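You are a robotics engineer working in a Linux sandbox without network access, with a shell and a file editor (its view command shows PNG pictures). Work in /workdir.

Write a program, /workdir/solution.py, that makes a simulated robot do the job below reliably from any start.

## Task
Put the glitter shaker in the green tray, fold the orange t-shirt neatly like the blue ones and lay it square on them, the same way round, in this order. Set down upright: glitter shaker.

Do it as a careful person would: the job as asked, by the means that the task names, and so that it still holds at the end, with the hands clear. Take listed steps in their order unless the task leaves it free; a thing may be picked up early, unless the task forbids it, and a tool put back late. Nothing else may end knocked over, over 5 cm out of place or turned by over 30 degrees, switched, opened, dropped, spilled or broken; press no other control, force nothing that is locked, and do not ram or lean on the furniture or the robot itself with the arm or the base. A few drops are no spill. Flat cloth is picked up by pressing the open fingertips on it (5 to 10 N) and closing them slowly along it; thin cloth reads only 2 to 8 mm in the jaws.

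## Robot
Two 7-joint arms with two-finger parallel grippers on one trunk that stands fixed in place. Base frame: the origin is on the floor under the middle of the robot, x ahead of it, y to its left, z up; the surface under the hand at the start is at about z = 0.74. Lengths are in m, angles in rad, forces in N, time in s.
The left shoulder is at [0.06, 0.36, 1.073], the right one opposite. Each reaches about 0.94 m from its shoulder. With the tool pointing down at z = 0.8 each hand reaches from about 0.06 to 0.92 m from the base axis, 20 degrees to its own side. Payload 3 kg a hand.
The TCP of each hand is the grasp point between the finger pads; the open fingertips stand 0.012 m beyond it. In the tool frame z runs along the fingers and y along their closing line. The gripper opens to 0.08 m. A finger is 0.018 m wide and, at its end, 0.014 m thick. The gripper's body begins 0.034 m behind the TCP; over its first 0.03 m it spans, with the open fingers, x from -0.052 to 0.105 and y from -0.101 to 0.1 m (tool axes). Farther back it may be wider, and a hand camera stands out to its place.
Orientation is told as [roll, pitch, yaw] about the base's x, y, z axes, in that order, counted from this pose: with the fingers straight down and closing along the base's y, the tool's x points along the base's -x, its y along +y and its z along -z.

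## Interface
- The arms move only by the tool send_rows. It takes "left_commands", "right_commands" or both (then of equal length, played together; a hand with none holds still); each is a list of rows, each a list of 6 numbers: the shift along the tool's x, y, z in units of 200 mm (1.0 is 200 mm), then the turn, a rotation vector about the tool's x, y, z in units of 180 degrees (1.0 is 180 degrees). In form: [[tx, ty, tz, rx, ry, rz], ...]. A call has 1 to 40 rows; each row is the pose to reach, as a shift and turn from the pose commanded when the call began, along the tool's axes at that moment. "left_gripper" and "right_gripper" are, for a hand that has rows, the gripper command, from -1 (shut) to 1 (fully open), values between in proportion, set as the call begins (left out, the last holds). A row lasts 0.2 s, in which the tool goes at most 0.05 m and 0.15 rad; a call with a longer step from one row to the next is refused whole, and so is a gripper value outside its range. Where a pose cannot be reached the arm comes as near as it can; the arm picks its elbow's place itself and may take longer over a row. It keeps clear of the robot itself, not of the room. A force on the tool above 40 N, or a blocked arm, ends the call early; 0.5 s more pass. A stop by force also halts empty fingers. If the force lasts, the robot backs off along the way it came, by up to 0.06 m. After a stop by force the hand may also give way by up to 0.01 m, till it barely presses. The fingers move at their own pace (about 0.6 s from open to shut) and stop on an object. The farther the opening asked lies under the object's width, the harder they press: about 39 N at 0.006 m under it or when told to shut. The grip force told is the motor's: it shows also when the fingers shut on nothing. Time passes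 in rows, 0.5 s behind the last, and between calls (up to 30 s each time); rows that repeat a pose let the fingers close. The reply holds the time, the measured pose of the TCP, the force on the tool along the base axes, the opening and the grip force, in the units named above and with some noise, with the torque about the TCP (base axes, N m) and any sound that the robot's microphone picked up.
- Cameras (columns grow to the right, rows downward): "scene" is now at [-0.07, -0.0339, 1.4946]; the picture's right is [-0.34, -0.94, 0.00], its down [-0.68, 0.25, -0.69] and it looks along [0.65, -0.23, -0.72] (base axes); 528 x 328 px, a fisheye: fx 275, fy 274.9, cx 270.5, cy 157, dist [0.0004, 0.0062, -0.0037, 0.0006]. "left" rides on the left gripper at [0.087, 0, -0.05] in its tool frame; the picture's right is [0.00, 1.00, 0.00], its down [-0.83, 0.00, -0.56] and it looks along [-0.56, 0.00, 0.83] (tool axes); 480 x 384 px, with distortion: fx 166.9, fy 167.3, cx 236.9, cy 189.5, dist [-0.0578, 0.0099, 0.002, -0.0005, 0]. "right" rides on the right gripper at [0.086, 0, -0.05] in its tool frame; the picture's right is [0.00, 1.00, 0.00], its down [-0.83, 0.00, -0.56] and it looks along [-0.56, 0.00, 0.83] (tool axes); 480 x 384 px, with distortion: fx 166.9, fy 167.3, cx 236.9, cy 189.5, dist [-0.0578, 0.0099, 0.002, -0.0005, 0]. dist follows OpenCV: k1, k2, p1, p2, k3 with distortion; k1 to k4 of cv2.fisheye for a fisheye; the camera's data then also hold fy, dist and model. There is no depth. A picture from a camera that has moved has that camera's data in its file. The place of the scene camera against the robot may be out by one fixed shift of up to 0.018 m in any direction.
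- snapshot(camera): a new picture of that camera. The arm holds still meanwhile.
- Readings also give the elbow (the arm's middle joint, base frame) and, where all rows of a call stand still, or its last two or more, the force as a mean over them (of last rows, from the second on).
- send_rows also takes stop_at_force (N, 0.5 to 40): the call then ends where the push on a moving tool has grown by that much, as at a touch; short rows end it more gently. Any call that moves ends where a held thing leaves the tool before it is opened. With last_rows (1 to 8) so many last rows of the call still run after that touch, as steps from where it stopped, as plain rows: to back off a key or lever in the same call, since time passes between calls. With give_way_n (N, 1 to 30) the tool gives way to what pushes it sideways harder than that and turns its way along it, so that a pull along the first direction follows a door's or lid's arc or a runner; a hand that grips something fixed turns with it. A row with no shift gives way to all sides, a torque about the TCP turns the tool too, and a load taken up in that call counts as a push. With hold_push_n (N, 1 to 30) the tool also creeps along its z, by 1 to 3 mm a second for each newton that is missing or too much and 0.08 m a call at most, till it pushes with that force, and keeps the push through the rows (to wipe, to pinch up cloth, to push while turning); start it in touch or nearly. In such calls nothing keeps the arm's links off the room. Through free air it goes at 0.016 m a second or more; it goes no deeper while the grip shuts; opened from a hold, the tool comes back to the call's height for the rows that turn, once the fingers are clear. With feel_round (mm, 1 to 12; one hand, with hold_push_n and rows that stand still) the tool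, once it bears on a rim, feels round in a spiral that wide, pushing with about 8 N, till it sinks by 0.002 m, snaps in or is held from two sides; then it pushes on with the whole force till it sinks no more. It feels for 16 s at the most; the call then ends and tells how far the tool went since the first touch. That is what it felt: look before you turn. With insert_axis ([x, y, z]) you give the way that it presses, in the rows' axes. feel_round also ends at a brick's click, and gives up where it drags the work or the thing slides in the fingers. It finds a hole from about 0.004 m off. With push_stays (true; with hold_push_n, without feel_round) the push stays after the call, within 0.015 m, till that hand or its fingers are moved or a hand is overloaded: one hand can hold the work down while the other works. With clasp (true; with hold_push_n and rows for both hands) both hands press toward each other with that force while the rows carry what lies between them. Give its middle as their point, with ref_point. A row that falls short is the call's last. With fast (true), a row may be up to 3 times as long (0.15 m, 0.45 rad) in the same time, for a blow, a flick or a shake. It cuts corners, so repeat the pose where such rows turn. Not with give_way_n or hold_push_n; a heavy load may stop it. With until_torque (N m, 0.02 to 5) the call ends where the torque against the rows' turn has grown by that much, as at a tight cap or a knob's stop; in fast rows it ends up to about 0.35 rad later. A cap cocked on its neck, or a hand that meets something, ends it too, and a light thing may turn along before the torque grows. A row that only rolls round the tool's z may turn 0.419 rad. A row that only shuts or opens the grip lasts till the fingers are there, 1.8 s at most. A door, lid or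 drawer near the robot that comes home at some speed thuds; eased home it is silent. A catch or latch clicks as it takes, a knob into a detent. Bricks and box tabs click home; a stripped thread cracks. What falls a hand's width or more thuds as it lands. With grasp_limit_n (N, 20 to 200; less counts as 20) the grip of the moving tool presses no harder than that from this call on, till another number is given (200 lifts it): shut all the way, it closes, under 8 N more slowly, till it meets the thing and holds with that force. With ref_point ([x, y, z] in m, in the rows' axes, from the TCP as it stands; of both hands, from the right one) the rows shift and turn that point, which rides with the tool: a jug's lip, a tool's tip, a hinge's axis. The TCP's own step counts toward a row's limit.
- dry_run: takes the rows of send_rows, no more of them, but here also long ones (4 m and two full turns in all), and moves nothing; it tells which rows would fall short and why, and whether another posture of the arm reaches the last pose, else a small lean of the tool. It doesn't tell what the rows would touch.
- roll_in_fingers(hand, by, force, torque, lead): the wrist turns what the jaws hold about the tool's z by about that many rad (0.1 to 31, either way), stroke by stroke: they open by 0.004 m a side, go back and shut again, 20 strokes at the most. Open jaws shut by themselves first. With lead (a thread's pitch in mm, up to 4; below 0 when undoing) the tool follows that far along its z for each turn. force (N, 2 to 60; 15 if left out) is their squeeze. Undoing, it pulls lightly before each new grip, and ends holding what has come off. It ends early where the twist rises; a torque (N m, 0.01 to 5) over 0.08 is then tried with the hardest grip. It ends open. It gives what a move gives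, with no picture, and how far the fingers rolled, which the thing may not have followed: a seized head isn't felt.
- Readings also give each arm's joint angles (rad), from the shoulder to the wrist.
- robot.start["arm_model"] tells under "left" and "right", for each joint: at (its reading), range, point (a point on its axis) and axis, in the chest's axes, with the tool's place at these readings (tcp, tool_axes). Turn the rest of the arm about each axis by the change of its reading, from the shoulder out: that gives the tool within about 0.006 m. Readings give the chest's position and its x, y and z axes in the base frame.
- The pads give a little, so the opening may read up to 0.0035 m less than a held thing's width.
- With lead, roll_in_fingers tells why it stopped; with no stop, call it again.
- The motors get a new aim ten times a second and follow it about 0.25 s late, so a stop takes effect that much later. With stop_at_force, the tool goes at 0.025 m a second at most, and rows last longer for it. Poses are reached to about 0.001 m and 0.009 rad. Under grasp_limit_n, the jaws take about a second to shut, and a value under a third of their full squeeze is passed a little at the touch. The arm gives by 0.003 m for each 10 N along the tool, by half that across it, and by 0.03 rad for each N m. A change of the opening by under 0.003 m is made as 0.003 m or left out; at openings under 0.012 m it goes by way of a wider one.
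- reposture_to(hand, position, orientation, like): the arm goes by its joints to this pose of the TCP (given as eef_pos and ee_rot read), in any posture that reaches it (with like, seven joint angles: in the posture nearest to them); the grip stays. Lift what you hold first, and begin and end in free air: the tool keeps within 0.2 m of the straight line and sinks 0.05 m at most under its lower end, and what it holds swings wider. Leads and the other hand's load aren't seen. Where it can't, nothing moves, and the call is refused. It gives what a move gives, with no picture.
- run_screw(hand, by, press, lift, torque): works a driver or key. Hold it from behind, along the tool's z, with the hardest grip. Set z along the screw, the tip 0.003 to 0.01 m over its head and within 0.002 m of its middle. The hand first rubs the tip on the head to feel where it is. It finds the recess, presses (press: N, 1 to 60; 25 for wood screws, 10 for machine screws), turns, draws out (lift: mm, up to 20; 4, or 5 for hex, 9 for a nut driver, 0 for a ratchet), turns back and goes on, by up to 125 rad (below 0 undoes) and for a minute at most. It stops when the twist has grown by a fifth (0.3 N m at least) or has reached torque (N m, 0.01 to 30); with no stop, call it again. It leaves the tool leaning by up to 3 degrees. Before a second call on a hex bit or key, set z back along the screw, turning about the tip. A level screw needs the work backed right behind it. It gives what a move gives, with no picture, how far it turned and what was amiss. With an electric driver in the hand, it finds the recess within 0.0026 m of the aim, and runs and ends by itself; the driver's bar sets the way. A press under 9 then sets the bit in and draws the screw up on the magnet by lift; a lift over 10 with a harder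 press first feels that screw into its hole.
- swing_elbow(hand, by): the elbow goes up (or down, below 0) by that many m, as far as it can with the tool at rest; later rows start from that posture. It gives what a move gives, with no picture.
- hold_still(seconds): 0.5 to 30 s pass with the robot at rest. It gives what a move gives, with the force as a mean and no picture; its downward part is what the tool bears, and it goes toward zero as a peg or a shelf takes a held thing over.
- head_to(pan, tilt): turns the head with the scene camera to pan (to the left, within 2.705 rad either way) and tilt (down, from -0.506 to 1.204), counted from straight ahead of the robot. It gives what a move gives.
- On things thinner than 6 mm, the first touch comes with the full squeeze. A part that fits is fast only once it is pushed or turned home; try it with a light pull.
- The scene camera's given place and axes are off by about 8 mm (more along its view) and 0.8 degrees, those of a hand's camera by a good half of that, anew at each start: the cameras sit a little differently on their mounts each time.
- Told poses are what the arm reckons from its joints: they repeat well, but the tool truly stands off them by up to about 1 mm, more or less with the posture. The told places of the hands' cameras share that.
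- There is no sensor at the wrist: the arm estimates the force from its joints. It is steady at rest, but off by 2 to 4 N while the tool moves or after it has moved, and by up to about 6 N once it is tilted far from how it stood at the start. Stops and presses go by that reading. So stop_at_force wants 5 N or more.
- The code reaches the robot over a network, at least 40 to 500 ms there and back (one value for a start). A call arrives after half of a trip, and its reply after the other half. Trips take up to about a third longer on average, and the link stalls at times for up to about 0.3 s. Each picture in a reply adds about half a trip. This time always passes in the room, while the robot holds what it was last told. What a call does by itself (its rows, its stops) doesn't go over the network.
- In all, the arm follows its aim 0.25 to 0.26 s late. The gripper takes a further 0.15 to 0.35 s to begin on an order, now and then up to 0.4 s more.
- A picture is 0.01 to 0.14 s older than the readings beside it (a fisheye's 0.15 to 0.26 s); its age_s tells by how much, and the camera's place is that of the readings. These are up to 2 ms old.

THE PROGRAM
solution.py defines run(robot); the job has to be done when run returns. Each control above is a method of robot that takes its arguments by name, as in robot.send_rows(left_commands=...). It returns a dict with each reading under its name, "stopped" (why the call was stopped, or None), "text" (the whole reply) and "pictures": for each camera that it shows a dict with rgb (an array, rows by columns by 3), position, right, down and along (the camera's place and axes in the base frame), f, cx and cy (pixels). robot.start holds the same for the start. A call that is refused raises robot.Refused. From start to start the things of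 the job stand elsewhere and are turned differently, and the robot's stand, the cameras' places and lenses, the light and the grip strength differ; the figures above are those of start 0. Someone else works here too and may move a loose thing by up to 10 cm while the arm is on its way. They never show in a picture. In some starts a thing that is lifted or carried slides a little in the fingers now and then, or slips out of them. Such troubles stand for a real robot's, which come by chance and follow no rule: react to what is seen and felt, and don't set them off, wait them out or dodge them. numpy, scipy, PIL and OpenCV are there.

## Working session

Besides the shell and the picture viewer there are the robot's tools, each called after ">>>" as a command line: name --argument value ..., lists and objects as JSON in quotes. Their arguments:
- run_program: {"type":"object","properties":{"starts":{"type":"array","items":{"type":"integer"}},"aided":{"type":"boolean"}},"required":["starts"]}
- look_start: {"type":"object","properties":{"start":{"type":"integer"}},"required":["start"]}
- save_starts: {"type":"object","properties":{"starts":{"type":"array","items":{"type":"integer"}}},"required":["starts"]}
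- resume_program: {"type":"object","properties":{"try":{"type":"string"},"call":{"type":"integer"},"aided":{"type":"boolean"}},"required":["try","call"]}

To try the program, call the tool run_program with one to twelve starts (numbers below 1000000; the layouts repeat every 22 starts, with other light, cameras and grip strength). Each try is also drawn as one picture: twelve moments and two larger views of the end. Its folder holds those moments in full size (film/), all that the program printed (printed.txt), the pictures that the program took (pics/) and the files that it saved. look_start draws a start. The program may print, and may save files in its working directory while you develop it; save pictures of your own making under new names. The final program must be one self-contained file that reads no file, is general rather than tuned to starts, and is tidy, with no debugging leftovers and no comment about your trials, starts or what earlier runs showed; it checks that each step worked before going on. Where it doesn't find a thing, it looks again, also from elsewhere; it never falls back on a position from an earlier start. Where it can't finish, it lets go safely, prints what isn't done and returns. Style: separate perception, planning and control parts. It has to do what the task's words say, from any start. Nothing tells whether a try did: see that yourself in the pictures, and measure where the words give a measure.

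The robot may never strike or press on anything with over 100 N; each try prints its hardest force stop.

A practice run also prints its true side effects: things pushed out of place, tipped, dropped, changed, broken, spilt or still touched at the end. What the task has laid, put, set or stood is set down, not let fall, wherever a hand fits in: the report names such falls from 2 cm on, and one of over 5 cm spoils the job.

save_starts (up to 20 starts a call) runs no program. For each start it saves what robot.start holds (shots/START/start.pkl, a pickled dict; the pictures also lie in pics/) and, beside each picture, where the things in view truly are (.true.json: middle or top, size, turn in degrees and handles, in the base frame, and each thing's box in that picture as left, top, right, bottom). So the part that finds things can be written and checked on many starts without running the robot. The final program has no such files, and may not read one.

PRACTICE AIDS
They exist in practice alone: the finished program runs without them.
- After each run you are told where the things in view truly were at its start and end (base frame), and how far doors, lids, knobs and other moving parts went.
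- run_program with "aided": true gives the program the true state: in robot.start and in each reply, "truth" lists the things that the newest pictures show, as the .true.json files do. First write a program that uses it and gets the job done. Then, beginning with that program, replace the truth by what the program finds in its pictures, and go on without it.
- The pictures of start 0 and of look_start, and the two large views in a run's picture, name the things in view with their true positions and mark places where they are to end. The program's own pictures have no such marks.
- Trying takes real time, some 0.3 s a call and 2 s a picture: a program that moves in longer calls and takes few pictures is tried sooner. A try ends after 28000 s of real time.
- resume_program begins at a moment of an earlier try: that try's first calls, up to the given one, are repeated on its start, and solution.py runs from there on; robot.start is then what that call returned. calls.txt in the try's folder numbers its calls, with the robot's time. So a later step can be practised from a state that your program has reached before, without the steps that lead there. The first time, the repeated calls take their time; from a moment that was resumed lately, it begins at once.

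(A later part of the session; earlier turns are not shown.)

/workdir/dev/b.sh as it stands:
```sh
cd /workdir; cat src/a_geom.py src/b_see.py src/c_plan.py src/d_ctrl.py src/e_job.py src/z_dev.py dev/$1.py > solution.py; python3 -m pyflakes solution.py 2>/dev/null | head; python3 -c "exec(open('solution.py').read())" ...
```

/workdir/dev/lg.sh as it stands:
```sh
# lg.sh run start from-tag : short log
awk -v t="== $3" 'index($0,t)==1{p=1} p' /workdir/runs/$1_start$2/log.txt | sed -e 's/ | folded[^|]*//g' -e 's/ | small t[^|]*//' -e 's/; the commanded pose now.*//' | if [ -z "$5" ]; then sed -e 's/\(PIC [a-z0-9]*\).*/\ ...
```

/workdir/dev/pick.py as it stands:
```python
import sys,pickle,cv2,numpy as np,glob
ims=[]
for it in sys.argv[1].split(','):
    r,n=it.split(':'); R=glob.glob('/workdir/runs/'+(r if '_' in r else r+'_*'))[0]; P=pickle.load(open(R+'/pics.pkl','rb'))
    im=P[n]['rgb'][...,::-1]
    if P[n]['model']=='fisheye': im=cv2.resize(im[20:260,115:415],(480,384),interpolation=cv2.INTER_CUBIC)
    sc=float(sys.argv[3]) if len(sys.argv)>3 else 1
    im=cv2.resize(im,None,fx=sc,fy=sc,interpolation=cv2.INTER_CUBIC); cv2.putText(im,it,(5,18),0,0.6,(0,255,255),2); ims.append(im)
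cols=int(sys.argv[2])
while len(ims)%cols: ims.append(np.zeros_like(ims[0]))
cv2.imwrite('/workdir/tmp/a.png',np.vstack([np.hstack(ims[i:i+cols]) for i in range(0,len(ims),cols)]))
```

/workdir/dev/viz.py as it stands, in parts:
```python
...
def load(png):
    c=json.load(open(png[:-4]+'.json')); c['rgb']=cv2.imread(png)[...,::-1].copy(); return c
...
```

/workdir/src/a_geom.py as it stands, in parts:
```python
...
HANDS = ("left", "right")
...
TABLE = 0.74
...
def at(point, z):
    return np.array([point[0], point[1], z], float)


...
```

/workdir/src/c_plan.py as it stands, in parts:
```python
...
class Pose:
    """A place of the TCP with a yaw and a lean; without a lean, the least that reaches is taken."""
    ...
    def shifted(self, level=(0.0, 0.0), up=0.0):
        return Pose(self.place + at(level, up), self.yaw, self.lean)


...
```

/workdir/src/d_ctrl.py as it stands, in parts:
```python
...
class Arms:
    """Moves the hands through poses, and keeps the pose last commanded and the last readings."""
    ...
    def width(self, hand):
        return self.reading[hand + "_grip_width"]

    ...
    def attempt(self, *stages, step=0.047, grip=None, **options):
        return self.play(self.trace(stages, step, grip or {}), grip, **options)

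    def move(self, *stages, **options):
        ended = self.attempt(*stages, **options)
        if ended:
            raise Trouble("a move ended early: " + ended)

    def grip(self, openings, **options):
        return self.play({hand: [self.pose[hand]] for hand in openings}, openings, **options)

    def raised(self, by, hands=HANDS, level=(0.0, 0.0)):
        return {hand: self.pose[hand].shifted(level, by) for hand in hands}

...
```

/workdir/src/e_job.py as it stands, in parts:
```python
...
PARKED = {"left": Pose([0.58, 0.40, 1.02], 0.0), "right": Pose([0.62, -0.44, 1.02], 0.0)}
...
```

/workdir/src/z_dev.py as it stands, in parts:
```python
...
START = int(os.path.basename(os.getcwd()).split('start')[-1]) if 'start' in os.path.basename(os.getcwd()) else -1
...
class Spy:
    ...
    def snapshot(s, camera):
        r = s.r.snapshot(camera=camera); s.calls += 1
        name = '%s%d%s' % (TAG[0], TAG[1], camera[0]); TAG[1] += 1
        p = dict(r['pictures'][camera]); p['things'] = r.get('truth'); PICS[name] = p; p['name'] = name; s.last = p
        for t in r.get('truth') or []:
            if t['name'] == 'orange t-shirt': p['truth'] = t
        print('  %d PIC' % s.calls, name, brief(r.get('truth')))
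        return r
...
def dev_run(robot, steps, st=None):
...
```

View /workdir/tmp/b.png

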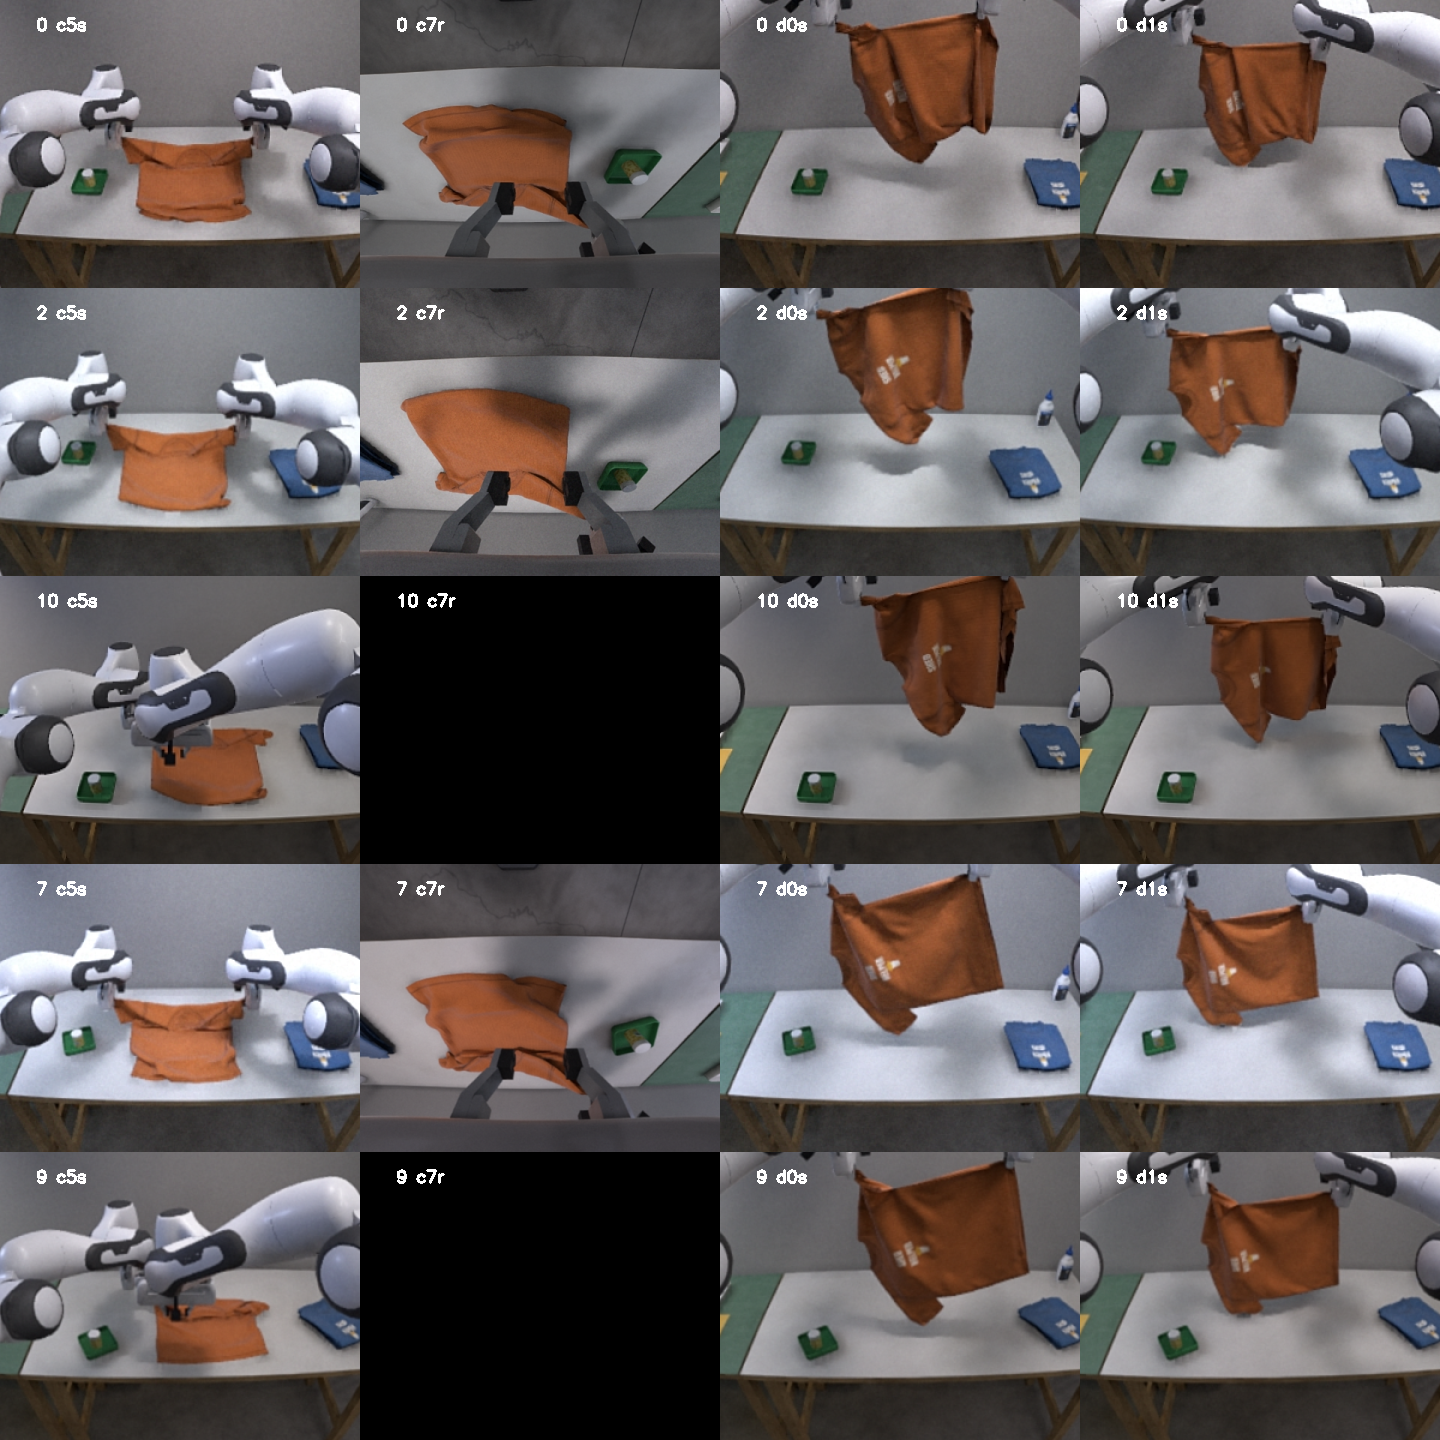

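```bash
cd /workdir; for s in 3 4; do echo "--- $s"; W=230 bash dev/lg.sh 037 $s b 45 t | sed -e 's/ | shirt.*//' ; done; ls runs/037_start3 runs/037_start3/pics | head -40
```

```text
--- 3
== b call 4 real 5
  5 PIC b0r glitter [0.651, -0.239, 0.766] -115.0 0
  6 t4 n1 l[0.5802, 0.3998, 1.02] F[-0.5, -1.0, 1.3] w0.08
  7 t6 n7 r[0.6525, -0.2411, 0.849] F[0.2, 0.8, 2.3] w0.08
  8 PIC b1r glitter [0.651, -0.239, 0.766] -115.0 0
  9 t8 n5 r[0.6507, -0.2421, 0.7746] F[0.2, 0.1, 0.6] w0.08
  10 t11 n1 r[0.6507, -0.2422, 0.7743] F[-0.1, -0.2, 0.4] w0.0363
  11 t12 n4 r[0.5994, -0.2105, 0.8391] F[0.2, 0.9, 0.5] w0.0363
  12 t13 n2 r[0.5994, -0.2104, 0.8036] F[0.0, -0.1, -0.9] w0.0363
  13 t16 n9 r[0.6, -0.2104, 0.7738] F[0.4, 0.6, 0.7] w0.0351
  >> stopped in row 9 (right hand): the force on the tool changed by as much as was asked
  14 t17 n1 r[0.6, -0.2104, 0.7738] F[0.5, 0.8, 0.4] w0.0581
  15 t18 n5 r[0.5993, -0.2103, 0.8835] F[0.6, 0.0, -0.1] w0.0581
  16 t20 n6 r[0.62, -0.4398, 1.0205] F[-0.3, 0.4, 0.2] w0.0581
  17 PIC b2l glitter [0.621, -0.429, 1.013] -128.0 2
  18 t24 n16 l[0.5997, -0.2107, 0.8496] F[0.2, -0.5, 1.3] w0.08
  19 PIC b3l glitter [0.621, -0.429, 1.012] -128.0 2
  20 t28 n17 l[0.5798, 0.3997, 1.0208] F[-0.4, -0.2, 0.9] w0.08 r[0.6203, -0.4399, 1.0197] F[0.4, -0.3, -0.7] w0.0581
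  21 PIC b4r glitter [0.621, -0.428, 1.012] -128.0 2
  22 t30 n4 r[0.55, -0.2997, 1.03] F[1.5, -0.6, 0.4] w0.0581
  23 PIC b5r glitter [0.551, -0.288, 1.023] -128.0 2
  24 t32 n6 r[0.6998, -0.0989, 1.0293] F[0.9, -0.7, 0.1] w0.0581
  25 PIC b6r glitter [0.701, -0.088, 1.022] -128.0 2
  26 t34 n9 r[0.7202, -0.5003, 1.03] F[0.4, -1.3, 0.7] w0.0581
  27 PIC b7r glitter [0.721, -0.49, 1.022] -128.0 2
  28 t38 n10 r[0.5505, -0.1006, 1.0293] F[-0.3, -0.2, -0.4] w0.0581
  29 PIC b8r glitter [0.551, -0.089, 1.022] -128.0 2
  30 t41 n8 r[0.6207, -0.4388, 1.02] F[-0.4, -1.0, 0.1] w0.0581
  31 PIC b9r glitter [0.622, -0.428, 1.013] -128.0 2
  32 t43 n7 l[0.5499, 0.0996, 1.03] F[0.3, -0.3, 0.1] w0.08
  33 PIC b10l glitter [0.622, -0.428, 1.013] -128.0 2
  34 t46 n6 l[0.7003, 0.2989, 1.031] F[0.8, 0.7, 1.2] w0.08
  35 PIC b11l glitter [0.622, -0.428, 1.013] -128.0 2
  36 t48 n4 l[0.5513, 0.3989, 1.0306] F[0.1, 0.3, 1.5] w0.08
  37 PIC b12l glitter [0.621, -0.428, 1.013] -128.0 2
FAIL b Trouble('cannot find the shaker')
Traceback (most recent call last):
  File "solution.py", line 832, in dev_run
    getattr(job, step)() if isinstance(step, str) else step(job)
    ~~~~~~~~~~~~~~~~~~^^
  File "solution.py", line 707, in place_shaker
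    elsewhere = self.take_shaker(hand, foot, tilt if hand == "left" else 0.0)
  File "solution.py", line 662, in take_shaker
    return self.see_shaker()
           ~~~~~~~~~~~~~~~^^
--- 4
== b call 4 real 6
  5 PIC b0r glitter [0.614, -0.151, 0.766] -164.0 0
  6 t6 n1 r[0.6194, -0.44, 1.0199] F[-1.8, -1.2, 1.7] w0.08
  7 PIC b1l glitter [0.614, -0.151, 0.766] -164.0 0
  8 t10 n14 l[0.6101, -0.1474, 0.8492] F[-1.8, -1.6, -0.5] w0.08
  9 PIC b2l glitter [0.614, -0.151, 0.766] -164.0 0
  10 t12 n5 l[0.6144, -0.1517, 0.7741] F[-1.2, -1.2, -0.8] w0.08
  11 t15 n1 l[0.6148, -0.1524, 0.7743] F[-1.5, -0.3, 2.3] w0.0349
  12 t19 n14 l[0.7697, 0.3452, 0.8391] F[-0.7, -1.3, -0.7] w0.0349
  13 t20 n2 l[0.7696, 0.3455, 0.8082] F[-0.8, -0.7, -1.7] w0.0349
  14 t22 n9 l[0.7697, 0.3459, 0.7784] F[1.2, -1.6, -1.0] w0.0349
  >> stopped in row 9 (left hand): the force on the tool changed by as much as was asked
  15 t24 n1 l[0.7697, 0.3459, 0.7783] F[0.9, -1.7, -1.5] w0.058
  16 t26 n5 l[0.7697, 0.3454, 0.8881] F[-1.3, 0.0, -0.8] w0.058
  17 t27 n3 l[0.7066, 0.3453, 0.9689] F[-0.1, -0.9, -1.9] w0.08
  18 PIC b3l glitter [0.707, 0.323, 0.962] -165.0 3
  19 PIC b4l glitter [0.707, 0.323, 0.962] -165.0 3
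  20 PIC b5r glitter [0.707, 0.323, 0.962] -165.0 3
  21 t29 n4 r[0.5495, -0.3002, 1.0294] F[0.3, -3.2, 0.3] w0.08
  22 PIC b6r glitter [0.707, 0.323, 0.962] -165.0 3
  23 t31 n6 r[0.6995, -0.0994, 1.0298] F[0.7, -1.9, 0.3] w0.08
  24 PIC b7r glitter [0.707, 0.323, 0.961] -165.0 3
  25 t34 n9 r[0.7191, -0.4995, 1.0302] F[0.4, -1.4, 2.5] w0.08
  26 PIC b8r glitter [0.707, 0.323, 0.962] -165.0 3
  27 t37 n10 r[0.5495, -0.1, 1.0289] F[2.1, -2.6, 0.6] w0.08
  28 PIC b9r glitter [0.707, 0.323, 0.962] -165.0 3
  29 t40 n8 r[0.619, -0.4391, 1.0201] F[0.4, -2.1, 1.8] w0.08
  30 PIC b10r glitter [0.707, 0.323, 0.961] -165.0 3
  31 t43 n7 l[0.5487, 0.1, 1.0291] F[-1.4, -0.9, -2.0] w0.08
  32 PIC b11l glitter [0.549, 0.077, 1.022] -165.0 3
  33 t45 n6 l[0.7005, 0.2998, 1.0304] F[-0.2, -1.4, -0.1] w0.08
  34 PIC b12l glitter [0.7, 0.278, 1.022] -166.0 2
  35 t47 n4 l[0.551, 0.399, 1.03] F[-0.1, 0.2, -0.7] w0.08
  36 PIC b13l glitter [0.551, 0.377, 1.022] -166.0 2
FAIL b Trouble('cannot find the shaker')
Traceback (most recent call last):
  File "solution.py", line 832, in dev_run
    getattr(job, step)() if isinstance(step, str) else step(job)
    ~~~~~~~~~~~~~~~~~~^^
  File "solution.py", line 720, in place_shaker
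    foot = self.see_shaker()
  File "solution.py", line 653, in see_shaker
    return self.eyes.search("the shaker", lambda view: find_shaker(view, self.edge), places)
           ~~~~~~~~~~~~~~~~^^^^^^^^^^^^^^^^^^^^^^^^^^^^^^^^^^^^^^^^^^^^^^^^^^^^^^^^^^^^^^^^^
  File "solution.py", line 615, in search
runs/037_start3:
calls.txt
film
film.png
log.txt
pics
pics.pkl
printed.txt
solution.py
states.pkl

runs/037_start3/pics:
000_left.json
000_left.png
000_right.json
000_right.png
000_scene.json
000_scene.png
003_left.json
003_left.png
004_right.json
004_right.png
005_right.json
005_right.png
009_right.json
009_right.png
020_left.json
020_left.png
023_left.json
023_left.png
025_right.json
025_right.png
028_right.json
028_right.png
030_right.json
030_right.png
032_right.json
032_right.png
035_right.json
035_right.png
```

```bash
cd /workdir; head -20 runs/037_start4/calls.txt | cut -c1-200; python3 dev/pick.py 037_start4:b3l,037_start4:b2l,037_start3:b4r 3 1
```

```text
1 1.6 s head_to
2 4.0 s send_rows
3 4.2 s snapshot
4 4.5 s snapshot
5 4.9 s snapshot
6 5.9 s send_rows
7 6.0 s snapshot
8 9.6 s send_rows
9 9.8 s snapshot
10 12.3 s send_rows
11 15.1 s send_rows
12 18.6 s send_rows
13 19.8 s send_rows
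14 22.5 s send_rows
15 23.8 s send_rows
16 25.6 s send_rows
17 26.9 s send_rows
18 27.0 s snapshot
19 27.3 s snapshot
20 27.6 s snapshot
```

View /workdir/tmp/a.png

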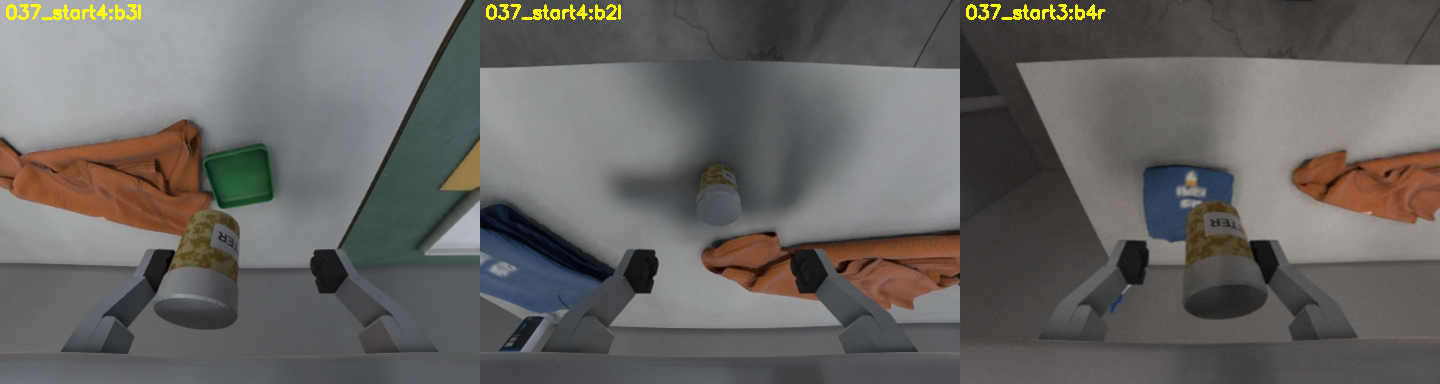

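```bash
cd /workdir; cat > dev/t2.py <<'EOF'
def run(robot):
    def test(job):
        A=job.arms; h='left'
        def check(name):
            A.move(A.raised(0.012,[h]),step=0.01)
            r=A.robot.snapshot(camera=h); t=[t for t in r['truth'] if t['name']=='glitter shaker'][0]
            print('CHECK',name,t['centre'],t.get('tilt'))
            stuck=t['centre'][2]>0.776
            A.move(A.raised(-0.012,[h]),step=0.004)
            return stuck
        if not check('plain'): return
        A.move(A.raised(-0.002,[h]),step=0.002); A.move(A.raised(0.002,[h]),step=0.002)
        if not check('down2'): return
        A.move(A.raised(-0.005,[h]),step=0.002); A.move(A.raised(0.005,[h]),step=0.002)
        if not check('down5'): return
        A.attempt(A.raised(-0.012,[h]),step=0.002,stop_at_force=8); A.move(A.raised(0.012,[h]),step=0.002)
        if not check('down12'): return
    dev_run(robot, [('a',test)], dict(job={},shifts={h:[] for h in HANDS},pose={h:(lambda p:(p.place,p.yaw,p.lean))(Arms(robot).pose[h]) for h in HANDS}))
EOF
bash dev/b.sh t2
```

```text
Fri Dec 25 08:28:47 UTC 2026
```

>>> resume_program --try "037_start4" --call 15 --aided true

```text
start 4: the program ran to its end; ended at 44 s after 18 calls; force stops 0; side effects: hs glitter is still touched; picture: runs/038_start4/film.png
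truly, at the start (base frame, m): glitter shaker middle [0.614, -0.151, 0.766], turned -164.0 degrees; green tray top [0.773, 0.347, 0.744], turned -77.0 degrees; orange t-shirt middle [0.79, 0.103, 0.75], its own corners (two of the hem, then the upper outer ends) [[0.739, 0.204, 0.767], [0.713, 0.166, 0.742], [0.813, 0.286, 0.758], [0.728, -0.162, 0.741]], the middle of its top edge [0.75, 0.027, 0.772], 42% lying open; folded blue t-shirt middle [0.77, -0.452, 0.771], turned -61.0 degrees; small tray middle [0.773, 0.347, 0.752], turned -77.0 degrees; folded blue t-shirt middle [0.782, -0.453, 0.75], turned -64.0 degrees
truly, at the end (base frame, m): glitter shaker middle [0.77, 0.334, 0.782], turned -165.0 degrees; green tray top [0.773, 0.347, 0.744], turned -77.0 degrees; orange t-shirt middle [0.79, 0.103, 0.75], its own corners (two of the hem, then the upper outer ends) [[0.739, 0.204, 0.767], [0.713, 0.166, 0.742], [0.813, 0.286, 0.758], [0.728, -0.162, 0.741]], the middle of its top edge [0.75, 0.027, 0.772], 42% lying open; small tray middle [0.773, 0.347, 0.752], turned -77.0 degrees; folded blue t-shirt middle [0.77, -0.452, 0.771], turned -61.0 degrees; folded blue t-shirt middle [0.782, -0.453, 0.75], turned -64.0 degrees
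DONE
```

```bash
cd /workdir; sed -e 's/ | shirt.*//' runs/038*/log.txt | cut -c1-200
```

```text
== a call 0 real 19
  1 t25 n2 l[0.7698, 0.3458, 0.79] F[0.9, -0.6, -0.5] w0.058
  2 PIC a0l glitter [0.77, 0.334, 0.782] -165.0 3
CHECK plain [0.77, 0.334, 0.782] 3
  3 t26 n4 l[0.7699, 0.346, 0.7781] F[-1.0, -1.1, 0.2] w0.058
  4 t28 n2 l[0.7701, 0.3457, 0.778] F[-1.7, -1.3, 3.0] w0.058
  5 t29 n2 l[0.7701, 0.3458, 0.7781] F[-1.1, -1.1, 0.4] w0.058
  6 t30 n2 l[0.7694, 0.3457, 0.7902] F[0.5, -0.9, -1.9] w0.058
  7 PIC a1l glitter [0.77, 0.334, 0.782] -165.0 3
CHECK down2 [0.77, 0.334, 0.782] 3
  8 t31 n4 l[0.77, 0.3459, 0.7783] F[-1.4, -0.9, 0.0] w0.058
  9 t33 n3 l[0.7704, 0.3449, 0.7777] F[-2.3, -0.2, 7.3] w0.058
  10 t34 n3 l[0.7701, 0.3455, 0.7783] F[-0.7, 0.2, 0.4] w0.058
  11 t35 n2 l[0.7697, 0.3454, 0.7899] F[-0.9, -1.6, -1.0] w0.058
  12 PIC a2l glitter [0.77, 0.334, 0.782] -165.0 3
CHECK down5 [0.77, 0.334, 0.782] 3
  13 t37 n4 l[0.7695, 0.3456, 0.7783] F[-1.3, -0.5, -1.1] w0.058
  14 t38 n7 l[0.7709, 0.3446, 0.7783] F[-0.7, -0.2, 1.0] w0.058
  >> stopped in row 5 (left hand): the force on the tool changed by as much as was asked; the commanded pose now lies on the row's line, as far along as the tool got
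  15 t41 n7 l[0.7696, 0.3459, 0.7895] F[-0.4, 0.3, 0.3] w0.058
  16 t42 n2 l[0.7698, 0.3458, 0.8018] F[-0.3, -1.3, -1.8] w0.058
  17 PIC a3l glitter [0.77, 0.334, 0.794] -165.0 3
CHECK down12 [0.77, 0.334, 0.794] 3
  18 t43 n4 l[0.7694, 0.345, 0.7892] F[0.2, -1.0, -1.8] w0.058
DONE real 39
```

```bash
cd /workdir; for d in runs/036_start* runs/037_start*; do echo "$d: $(awk '/== b/{p=1} /== c/{p=0} p' $d/log.txt | grep -E '^  [0-9]+ t' | grep -oE '[lr]\[[^]]*\] F\[[^]]*\] w0.03[0-9]*' | sed -E 's/([lr])\[[^,]*, [^,]*, ([^]]*)\] F\[[^]]*\] w/\1 z\2 /' | tr '\n' ';')"; done; python3 - <<'EOF'
import json,glob
for f in sorted(glob.glob('/workdir/shots/0/pics/*scene*true.json')):
    for t in json.load(open(f)) if isinstance(json.load(open(f)),list) else json.load(open(f)).get('things',[]):
        if 'glit' in t['name']: print(t)
EOF
python3 dev/pick.py 038_start4:a0l 1 2.5
```

```text
runs/036_start10: 
runs/036_start2: 
runs/036_start4: 
runs/036_start9: 
runs/037_start0: r z0.774 0.035;r z0.8392 0.035;r z0.8044 0.035;r z0.7741 0.035;l z0.7736 0.035;l z0.8392 0.035;l z0.8075 0.035;l z0.7778 0.035;
runs/037_start1: l z0.7735 0.035;l z0.8392 0.035;l z0.808 0.035;l z0.7775 0.035;
runs/037_start10: r z0.7738 0.0351;r z0.8391 0.0351;r z0.8035 0.0351;r z0.7838 0.0351;l z0.7743 0.0351;l z0.8391 0.0351;l z0.8083 0.0351;l z0.7778 0.0351;
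runs/037_start2: l z0.7734 0.035;l z0.8393 0.035;l z0.8079 0.035;l z0.7772 0.035;
runs/037_start3: r z0.7743 0.0363;r z0.8391 0.0363;r z0.8036 0.0363;r z0.7738 0.0351;
runs/037_start4: l z0.7743 0.0349;l z0.8391 0.0349;l z0.8082 0.0349;l z0.7784 0.0349;
runs/037_start7: r z0.7739 0.0351;r z0.839 0.0351;r z0.8042 0.0351;r z0.7738 0.0351;l z0.7735 0.0351;l z0.8395 0.0351;l z0.8086 0.0351;l z0.7775 0.0351;
runs/037_start9: r z0.7741 0.0354;r z0.8389 0.0354;r z0.804 0.0354;r z0.7737 0.0354;l z0.7742 0.0354;l z0.8398 0.0354;l z0.8086 0.0354;l z0.7779 0.0354;
{'name': 'glitter shaker', 'centre': [0.706, -0.282, 0.766], 'size': [0.038, 0.038, 0.052], 'yaw': 119.0, 'tilt': 0, 'foot_top_z': [0.74, 0.792], 'box': [263, 126, 273, 142]}awk: fatal: cannot open file `runs/036_start10/log.txt' for reading: No such file or directory
awk: fatal: cannot open file `runs/036_start2/log.txt' for reading: No such file or directory
awk: fatal: cannot open file `runs/036_start4/log.txt' for reading: No such file or directory
awk: fatal: cannot open file `runs/036_start9/log.txt' for reading: No such file or directory
```

View /workdir/tmp/a.png

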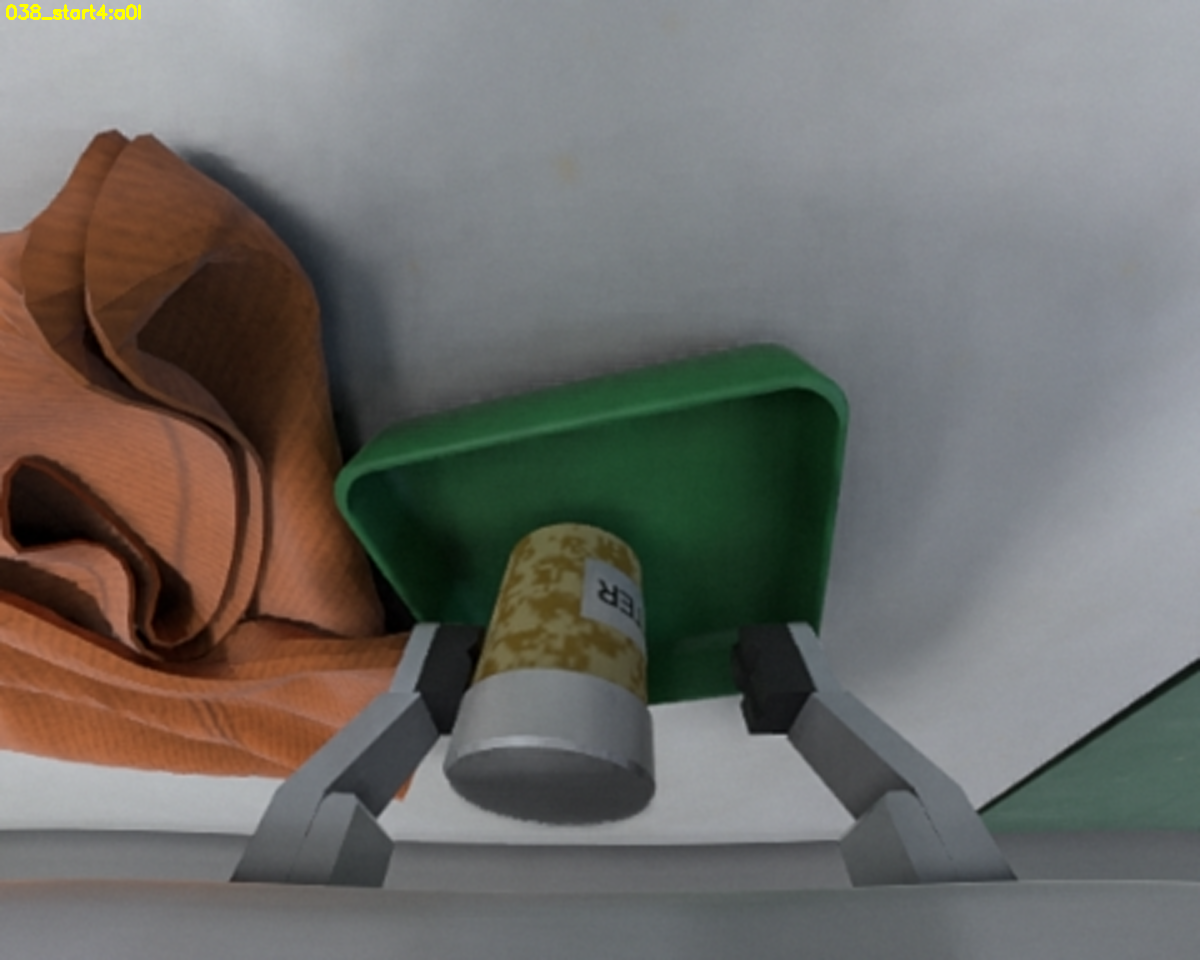

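```bash
cd /workdir; cat > dev/t2.py <<'EOF'
def run(robot):
    def test(job):
        A=job.arms; h='left'; home=A.pose[h]
        def check(name):
            A.attempt({h:home.shifted(up=0.012)},step=0.01)
            r=A.robot.snapshot(camera=h); t=[t for t in r['truth'] if t['name']=='glitter shaker'][0]
            print('CHECK',name,t['centre'],t.get('tilt'))
            stuck=t['centre'][2]>0.776
            A.attempt({h:home},step=0.004)
            return stuck
        A.attempt({h:home.shifted(up=-0.009)},step=0.002); A.attempt({h:home.shifted((0,-0.005),-0.009)},step=0.002)
        if not check('down9 side'): return
        A.attempt({h:home.shifted(up=-0.009)},step=0.002); A.attempt({h:Pose(home.place+[0,0,-0.009],home.yaw+0.3,home.lean)},step=0.002)
        if not check('down9 twist'): return
        A.attempt({h:home.shifted(up=-0.015)},step=0.002)
        if not check('down15'): return
        A.grip({h:0.0},grasp_limit_n=25); A.grip({h:0.058},grasp_limit_n=200)
        if not check('regrip'): return
        A.grip({h:0.0}); A.grip({h:0.058})
        if not check('regrip hard'): return
    dev_run(robot, [('a',test)], dict(job={},shifts={h:[] for h in HANDS},pose={h:(lambda p:(p.place,p.yaw,p.lean))(Arms(robot).pose[h]) for h in HANDS}))
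EOF
bash dev/b.sh t2
```

```text
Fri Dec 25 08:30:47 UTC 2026
```

>>> resume_program --try "037_start4" --call 15 --aided true

```text
start 4: the program ran to its end; ended at 36 s after 10 calls; force stops 0; side effects: none; picture: runs/039_start4/film.png
truly, at the start (base frame, m): glitter shaker middle [0.614, -0.151, 0.766], turned -164.0 degrees; green tray top [0.773, 0.347, 0.744], turned -77.0 degrees; orange t-shirt middle [0.79, 0.103, 0.75], its own corners (two of the hem, then the upper outer ends) [[0.739, 0.204, 0.767], [0.713, 0.166, 0.742], [0.813, 0.286, 0.758], [0.728, -0.162, 0.741]], the middle of its top edge [0.75, 0.027, 0.772], 42% lying open; folded blue t-shirt middle [0.77, -0.452, 0.771], turned -61.0 degrees; small tray middle [0.773, 0.347, 0.752], turned -77.0 degrees; folded blue t-shirt middle [0.782, -0.453, 0.75], turned -64.0 degrees
truly, at the end (base frame, m): glitter shaker middle [0.771, 0.346, 0.77], turned -155.0 degrees; green tray top [0.773, 0.347, 0.744], turned -77.0 degrees; orange t-shirt middle [0.79, 0.103, 0.75], its own corners (two of the hem, then the upper outer ends) [[0.739, 0.204, 0.767], [0.713, 0.166, 0.742], [0.813, 0.286, 0.758], [0.728, -0.162, 0.741]], the middle of its top edge [0.75, 0.027, 0.772], 42% lying open; small tray middle [0.773, 0.347, 0.752], turned -77.0 degrees; folded blue t-shirt middle [0.77, -0.452, 0.771], turned -61.0 degrees; folded blue t-shirt middle [0.782, -0.453, 0.75], turned -64.0 degrees
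DONE
```

```bash
cd /workdir; sed -e 's/ | shirt.*//' runs/039*/log.txt | cut -c1-200
```

```text
== a call 0 real 0
  1 t25 n5 l[0.7715, 0.344, 0.7776] F[-1.8, -2.3, 12.0] w0.0582
  2 t27 n3 l[0.7713, 0.3392, 0.7762] F[-2.6, -2.5, 11.2] w0.0582
  3 t28 n3 l[0.7698, 0.346, 0.7904] F[-0.4, -0.1, -0.8] w0.058
  4 PIC a0l glitter [0.77, 0.334, 0.783] -165.0 3
CHECK down9 side [0.77, 0.334, 0.783] 3
  5 t30 n4 l[0.7696, 0.3461, 0.7784] F[-0.4, 0.0, -1.1] w0.058
  6 t31 n5 l[0.7714, 0.344, 0.7775] F[-3.4, -1.6, 12.5] w0.0582
  7 t33 n3 l[0.7702, 0.3454, 0.7687] F[-0.8, 0.4, -0.9] w0.058
  8 t34 n3 l[0.7699, 0.3456, 0.7904] F[-0.9, -0.2, -0.2] w0.058
  9 PIC a1l glitter [0.771, 0.346, 0.77] -155.0 0
CHECK down9 twist [0.771, 0.346, 0.77] 0
  10 t36 n4 l[0.7699, 0.3456, 0.7782] F[0.3, -0.3, -1.1] w0.058
DONE real 15
```

```bash
cd /workdir; cat > dev/t3.py <<'EOF'
def run(robot):
    H=[0.034,0.026,0.050][START%3]
    rng=np.random.default_rng(START)
    def test(job):
        A=job.arms; h='right'; res=[]
        def tr():
            r=A.robot.r.snapshot(camera=h); return [t for t in r['truth'] if t['name']=='glitter shaker'][0]
        A.move(PARKED); t=tr(); A.move({h:Pose(at(t['centre'],0.86),0.0)})
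        for k in range(14):
            g=Pose(at(np.array(t['centre'][:2])+rng.uniform(-0.003,0.003,2),TABLE+H),rng.uniform(-0.4,0.4))
            A.move({h:g.shifted(up=0.012)},{h:g},step=0.03,grip={h:0.06})
            A.grip({h:0.0},grasp_limit_n=25); w=A.width(h)
            A.move({h:g.shifted(up=0.02)},{h:g.shifted(up=0.004)},step=0.02)
            A.attempt({h:g.shifted(up=-0.004)},step=0.004,stop_at_force=5); w2=A.width(h)
            A.grip({h:0.052},grasp_limit_n=200)
            A.move({h:g.shifted(up=0.012)},step=0.02)
            t=tr(); stuck=t['centre'][2]>0.772; n=0
            while t['centre'][2]>0.772 and n<3:
                n+=1
                A.attempt({h:g.shifted(up=-0.009)},step=0.004); A.attempt({h:Pose(g.place-[0,0,0.009],g.yaw+0.3*(-1)**n)},{h:g.shifted(up=0.012)},step=0.01); t=tr()
            res.append('%d/%.1f'%(n,w2*1000))
            if t['tilt']>10: res.append('tipped'); break
        print('RES',H,*res)
    dev_run(robot, [('a',test)])
EOF
bash dev/b.sh t3
```

```text
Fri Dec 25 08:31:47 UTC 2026
```

>>> run_program --starts '[0,3,4,7,2,5]' --aided true

```text
start 0: the program ran to its end; ended at 125 s after 108 calls; force stops 0; side effects: none; picture: runs/040_start0/film.png
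truly, at the start (base frame, m): glitter shaker middle [0.706, -0.282, 0.766], turned 119.0 degrees; green tray top [0.74, 0.353, 0.744], turned -93.0 degrees; orange t-shirt middle [0.704, 0.06, 0.75], its own corners (two of the hem, then the upper outer ends) [[0.644, 0.157, 0.767], [0.622, 0.117, 0.742], [0.71, 0.245, 0.758], [0.664, -0.209, 0.741]], the middle of its top edge [0.67, -0.019, 0.772], 42% lying open; small tray middle [0.74, 0.353, 0.752], turned -93.0 degrees
truly, at the end (base frame, m): glitter shaker middle [0.647, -0.323, 0.766], turned 102.0 degrees; green tray top [0.74, 0.353, 0.744], turned -93.0 degrees; orange t-shirt middle [0.704, 0.06, 0.75], its own corners (two of the hem, then the upper outer ends) [[0.644, 0.157, 0.767], [0.622, 0.117, 0.742], [0.71, 0.245, 0.758], [0.664, -0.209, 0.741]], the middle of its top edge [0.67, -0.019, 0.772], 42% lying open; folded blue t-shirt middle [0.719, -0.49, 0.771], turned -92.0 degrees; folded blue t-shirt middle [0.728, -0.501, 0.75], turned -95.0 degrees; small tray middle [0.74, 0.353, 0.752], turned -93.0 degrees
DONE

start 3: the program ran to its end; ended at 126 s after 111 calls; force stops 0; side effects: none; picture: runs/040_start3/film.png
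truly, at the start (base frame, m): glitter shaker middle [0.651, -0.239, 0.766], turned -115.0 degrees; green tray top [0.706, 0.353, 0.744], turned -100.0 degrees; orange t-shirt middle [0.744, 0.058, 0.75], its own corners (two of the hem, then the upper outer ends) [[0.685, 0.155, 0.767], [0.662, 0.115, 0.742], [0.752, 0.243, 0.758], [0.703, -0.211, 0.741]], the middle of its top edge [0.71, -0.021, 0.772], 42% lying open; small tray middle [0.706, 0.353, 0.752], turned -100.0 degrees; folded blue t-shirt middle [0.81, -0.46, 0.771], turned -93.0 degrees
truly, at the end (base frame, m): glitter shaker middle [0.658, -0.242, 0.766], turned -124.0 degrees; green tray top [0.706, 0.353, 0.744], turned -100.0 degrees; orange t-shirt middle [0.744, 0.058, 0.75], its own corners (two of the hem, then the upper outer ends) [[0.685, 0.155, 0.767], [0.662, 0.115, 0.742], [0.752, 0.243, 0.757], [0.703, -0.211, 0.741]], the middle of its top edge [0.71, -0.021, 0.772], 42% lying open; folded blue t-shirt middle [0.81, -0.46, 0.771], turned -93.0 degrees; folded blue t-shirt middle [0.819, -0.471, 0.75], turned -95.0 degrees; small tray middle [0.706, 0.353, 0.752], turned -100.0 degrees
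DONE

start 4: the program ran to its end; ended at 128 s after 102 calls; force stops 0; side effects: none; picture: runs/040_start4/film.png
truly, at the start (base frame, m): glitter shaker middle [0.614, -0.151, 0.766], turned -164.0 degrees; green tray top [0.773, 0.347, 0.744], turned -77.0 degrees; orange t-shirt middle [0.79, 0.103, 0.75], its own corners (two of the hem, then the upper outer ends) [[0.739, 0.204, 0.767], [0.713, 0.166, 0.742], [0.813, 0.286, 0.758], [0.728, -0.162, 0.741]], the middle of its top edge [0.75, 0.027, 0.772], 42% lying open; folded blue t-shirt middle [0.77, -0.452, 0.771], turned -61.0 degrees; small tray middle [0.773, 0.347, 0.752], turned -77.0 degrees; folded blue t-shirt middle [0.782, -0.453, 0.75], turned -64.0 degrees
truly, at the end (base frame, m): glitter shaker middle [0.615, -0.13, 0.766], turned -168.0 degrees; green tray top [0.773, 0.347, 0.744], turned -77.0 degrees; orange t-shirt middle [0.79, 0.103, 0.75], its own corners (two of the hem, then the upper outer ends) [[0.739, 0.204, 0.767], [0.713, 0.166, 0.742], [0.813, 0.286, 0.758], [0.728, -0.162, 0.741]], the middle of its top edge [0.75, 0.027, 0.772], 42% lying open; small tray middle [0.773, 0.347, 0.752], turned -77.0 degrees; folded blue t-shirt middle [0.77, -0.452, 0.771], turned -61.0 degrees; folded blue t-shirt middle [0.782, -0.453, 0.75], turned -64.0 degrees
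DONE

start 7: the program ran to its end; ended at 159 s after 102 calls; force stops 0; side effects: none; picture: runs/040_start7/film.png
truly, at the start (base frame, m): glitter shaker middle [0.628, -0.2, 0.766], turned -127.0 degrees; green tray top [0.749, 0.37, 0.744], turned -69.0 degrees; orange t-shirt middle [0.815, 0.041, 0.75], its own corners (two of the hem, then the upper outer ends) [[0.745, 0.131, 0.767], [0.727, 0.089, 0.742], [0.802, 0.226, 0.758], [0.804, -0.231, 0.741]], the middle of its top edge [0.79, -0.041, 0.772], 42% lying open; small tray middle [0.749, 0.37, 0.752], turned -69.0 degrees; folded blue t-shirt middle [0.714, -0.446, 0.771], turned -91.0 degrees; folded blue t-shirt middle [0.724, -0.455, 0.75], turned -94.0 degrees
truly, at the end (base frame, m): glitter shaker middle [0.631, -0.189, 0.766], turned -129.0 degrees; green tray top [0.749, 0.37, 0.744], turned -69.0 degrees; orange t-shirt middle [0.815, 0.041, 0.75], its own corners (two of the hem, then the upper outer ends) [[0.745, 0.131, 0.767], [0.727, 0.089, 0.742], [0.802, 0.226, 0.758], [0.804, -0.231, 0.741]], the middle of its top edge [0.79, -0.041, 0.772], 42% lying open; folded blue t-shirt middle [0.714, -0.446, 0.771], turned -91.0 degrees; folded blue t-shirt middle [0.724, -0.455, 0.75], turned -94.0 degrees; small tray middle [0.749, 0.37, 0.752], turned -69.0 degrees
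DONE

start 2: the program ran to its end; ended at 133 s after 102 calls; force stops 0; side effects: none; picture: runs/040_start2/film.png
truly, at the start (base frame, m): glitter shaker middle [0.601, -0.095, 0.766], turned 126.0 degrees; green tray top [0.816, 0.404, 0.744], turned -93.0 degrees; orange t-shirt middle [0.703, 0.163, 0.75], its own corners (two of the hem, then the upper outer ends) [[0.64, 0.257, 0.767], [0.619, 0.216, 0.742], [0.704, 0.347, 0.758], [0.672, -0.108, 0.741]], the middle of its top edge [0.672, 0.083, 0.772], 42% lying open; folded blue t-shirt middle [0.715, -0.383, 0.771], turned -82.0 degrees; small tray middle [0.816, 0.404, 0.752], turned -93.0 degrees; folded blue t-shirt middle [0.728, -0.383, 0.75], turned -84.0 degrees
truly, at the end (base frame, m): glitter shaker middle [0.601, -0.085, 0.766], turned 129.0 degrees; green tray top [0.816, 0.404, 0.744], turned -93.0 degrees; orange t-shirt middle [0.703, 0.163, 0.75], its own corners (two of the hem, then the upper outer ends) [[0.64, 0.257, 0.767], [0.619, 0.216, 0.742], [0.704, 0.347, 0.758], [0.672, -0.108, 0.741]], the middle of its top edge [0.672, 0.083, 0.772], 42% lying open; folded blue t-shirt middle [0.715, -0.383, 0.771], turned -82.0 degrees; folded blue t-shirt middle [0.728, -0.383, 0.75], turned -84.0 degrees; small tray middle [0.816, 0.404, 0.752], turned -93.0 degrees
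DONE

start 5: the program ran to its end; ended at 20 s after 14 calls; force stops 0; side effects: none; picture: runs/040_start5/film.png
truly, at the start (base frame, m): glitter shaker middle [0.62, -0.21, 0.766], turned -159.0 degrees; green tray top [0.716, 0.352, 0.744], turned -115.0 degrees; orange t-shirt middle [0.713, 0.041, 0.75], its own corners (two of the hem, then the upper outer ends) [[0.647, 0.133, 0.767], [0.627, 0.091, 0.742], [0.706, 0.226, 0.758], [0.694, -0.231, 0.741]], the middle of its top edge [0.686, -0.04, 0.772], 42% lying open; small tray middle [0.716, 0.352, 0.752], turned -115.0 degrees; folded blue t-shirt middle [0.832, -0.44, 0.771], turned -86.0 degrees; folded blue t-shirt middle [0.844, -0.445, 0.75], turned -89.0 degrees
truly, at the end (base frame, m): glitter shaker middle [0.627, -0.202, 0.766], turned -155.0 degrees; green tray top [0.716, 0.352, 0.744], turned -115.0 degrees; orange t-shirt middle [0.713, 0.041, 0.75], its own corners (two of the hem, then the upper outer ends) [[0.647, 0.133, 0.767], [0.627, 0.091, 0.742], [0.706, 0.226, 0.758], [0.694, -0.231, 0.741]], the middle of its top edge [0.686, -0.04, 0.772], 42% lying open; small tray middle [0.716, 0.352, 0.752], turned -115.0 degrees; folded blue t-shirt middle [0.832, -0.44, 0.771], turned -86.0 degrees; folded blue t-shirt middle [0.844, -0.445, 0.75], turned -89.0 degrees
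FAIL a Trouble('a move ended early: stopped in row 3 (right hand): the held thing left the tool; the commanded pose is now the measured one')
```

```bash
cd /workdir; grep -hE 'RES|FAIL' runs/040*/log.txt | cut -c1-200
```

```text
RES 0.034 0/0.0 0/35.3 0/35.0 0/35.0 0/35.3 0/35.0 1/35.0 0/35.3 0/35.0 0/35.3 0/35.2 0/35.3 1/35.0 0/35.3
RES 0.05 0/37.2 0/37.0 0/37.0 0/37.0 0/37.0 0/37.0 0/37.2 0/37.0 0/37.0 0/36.7 0/37.0 0/37.0 0/37.0 0/36.7
RES 0.034 0/35.1 2/35.1 1/34.7 0/34.7 0/35.5 0/35.1 0/34.7 0/35.5 0/34.7 0/35.5 0/35.5 0/35.5 0/35.5 0/35.5
RES 0.026 0/35.2 0/35.4 0/35.4 0/35.2 0/34.9 0/35.1 0/35.4 0/35.1 0/34.9 0/35.4 0/35.1 0/35.2 0/34.9 0/35.4
FAIL a Trouble('a move ended early: stopped in row 3 (right hand): the held thing left the tool; the commanded pose is now the measured one')
RES 0.026 0/35.4 0/35.1 0/35.1 0/35.1 0/35.1 0/35.1 0/35.4 0/35.4 0/35.1 0/35.1 0/35.1 0/35.4 0/35.1 0/35.1
```

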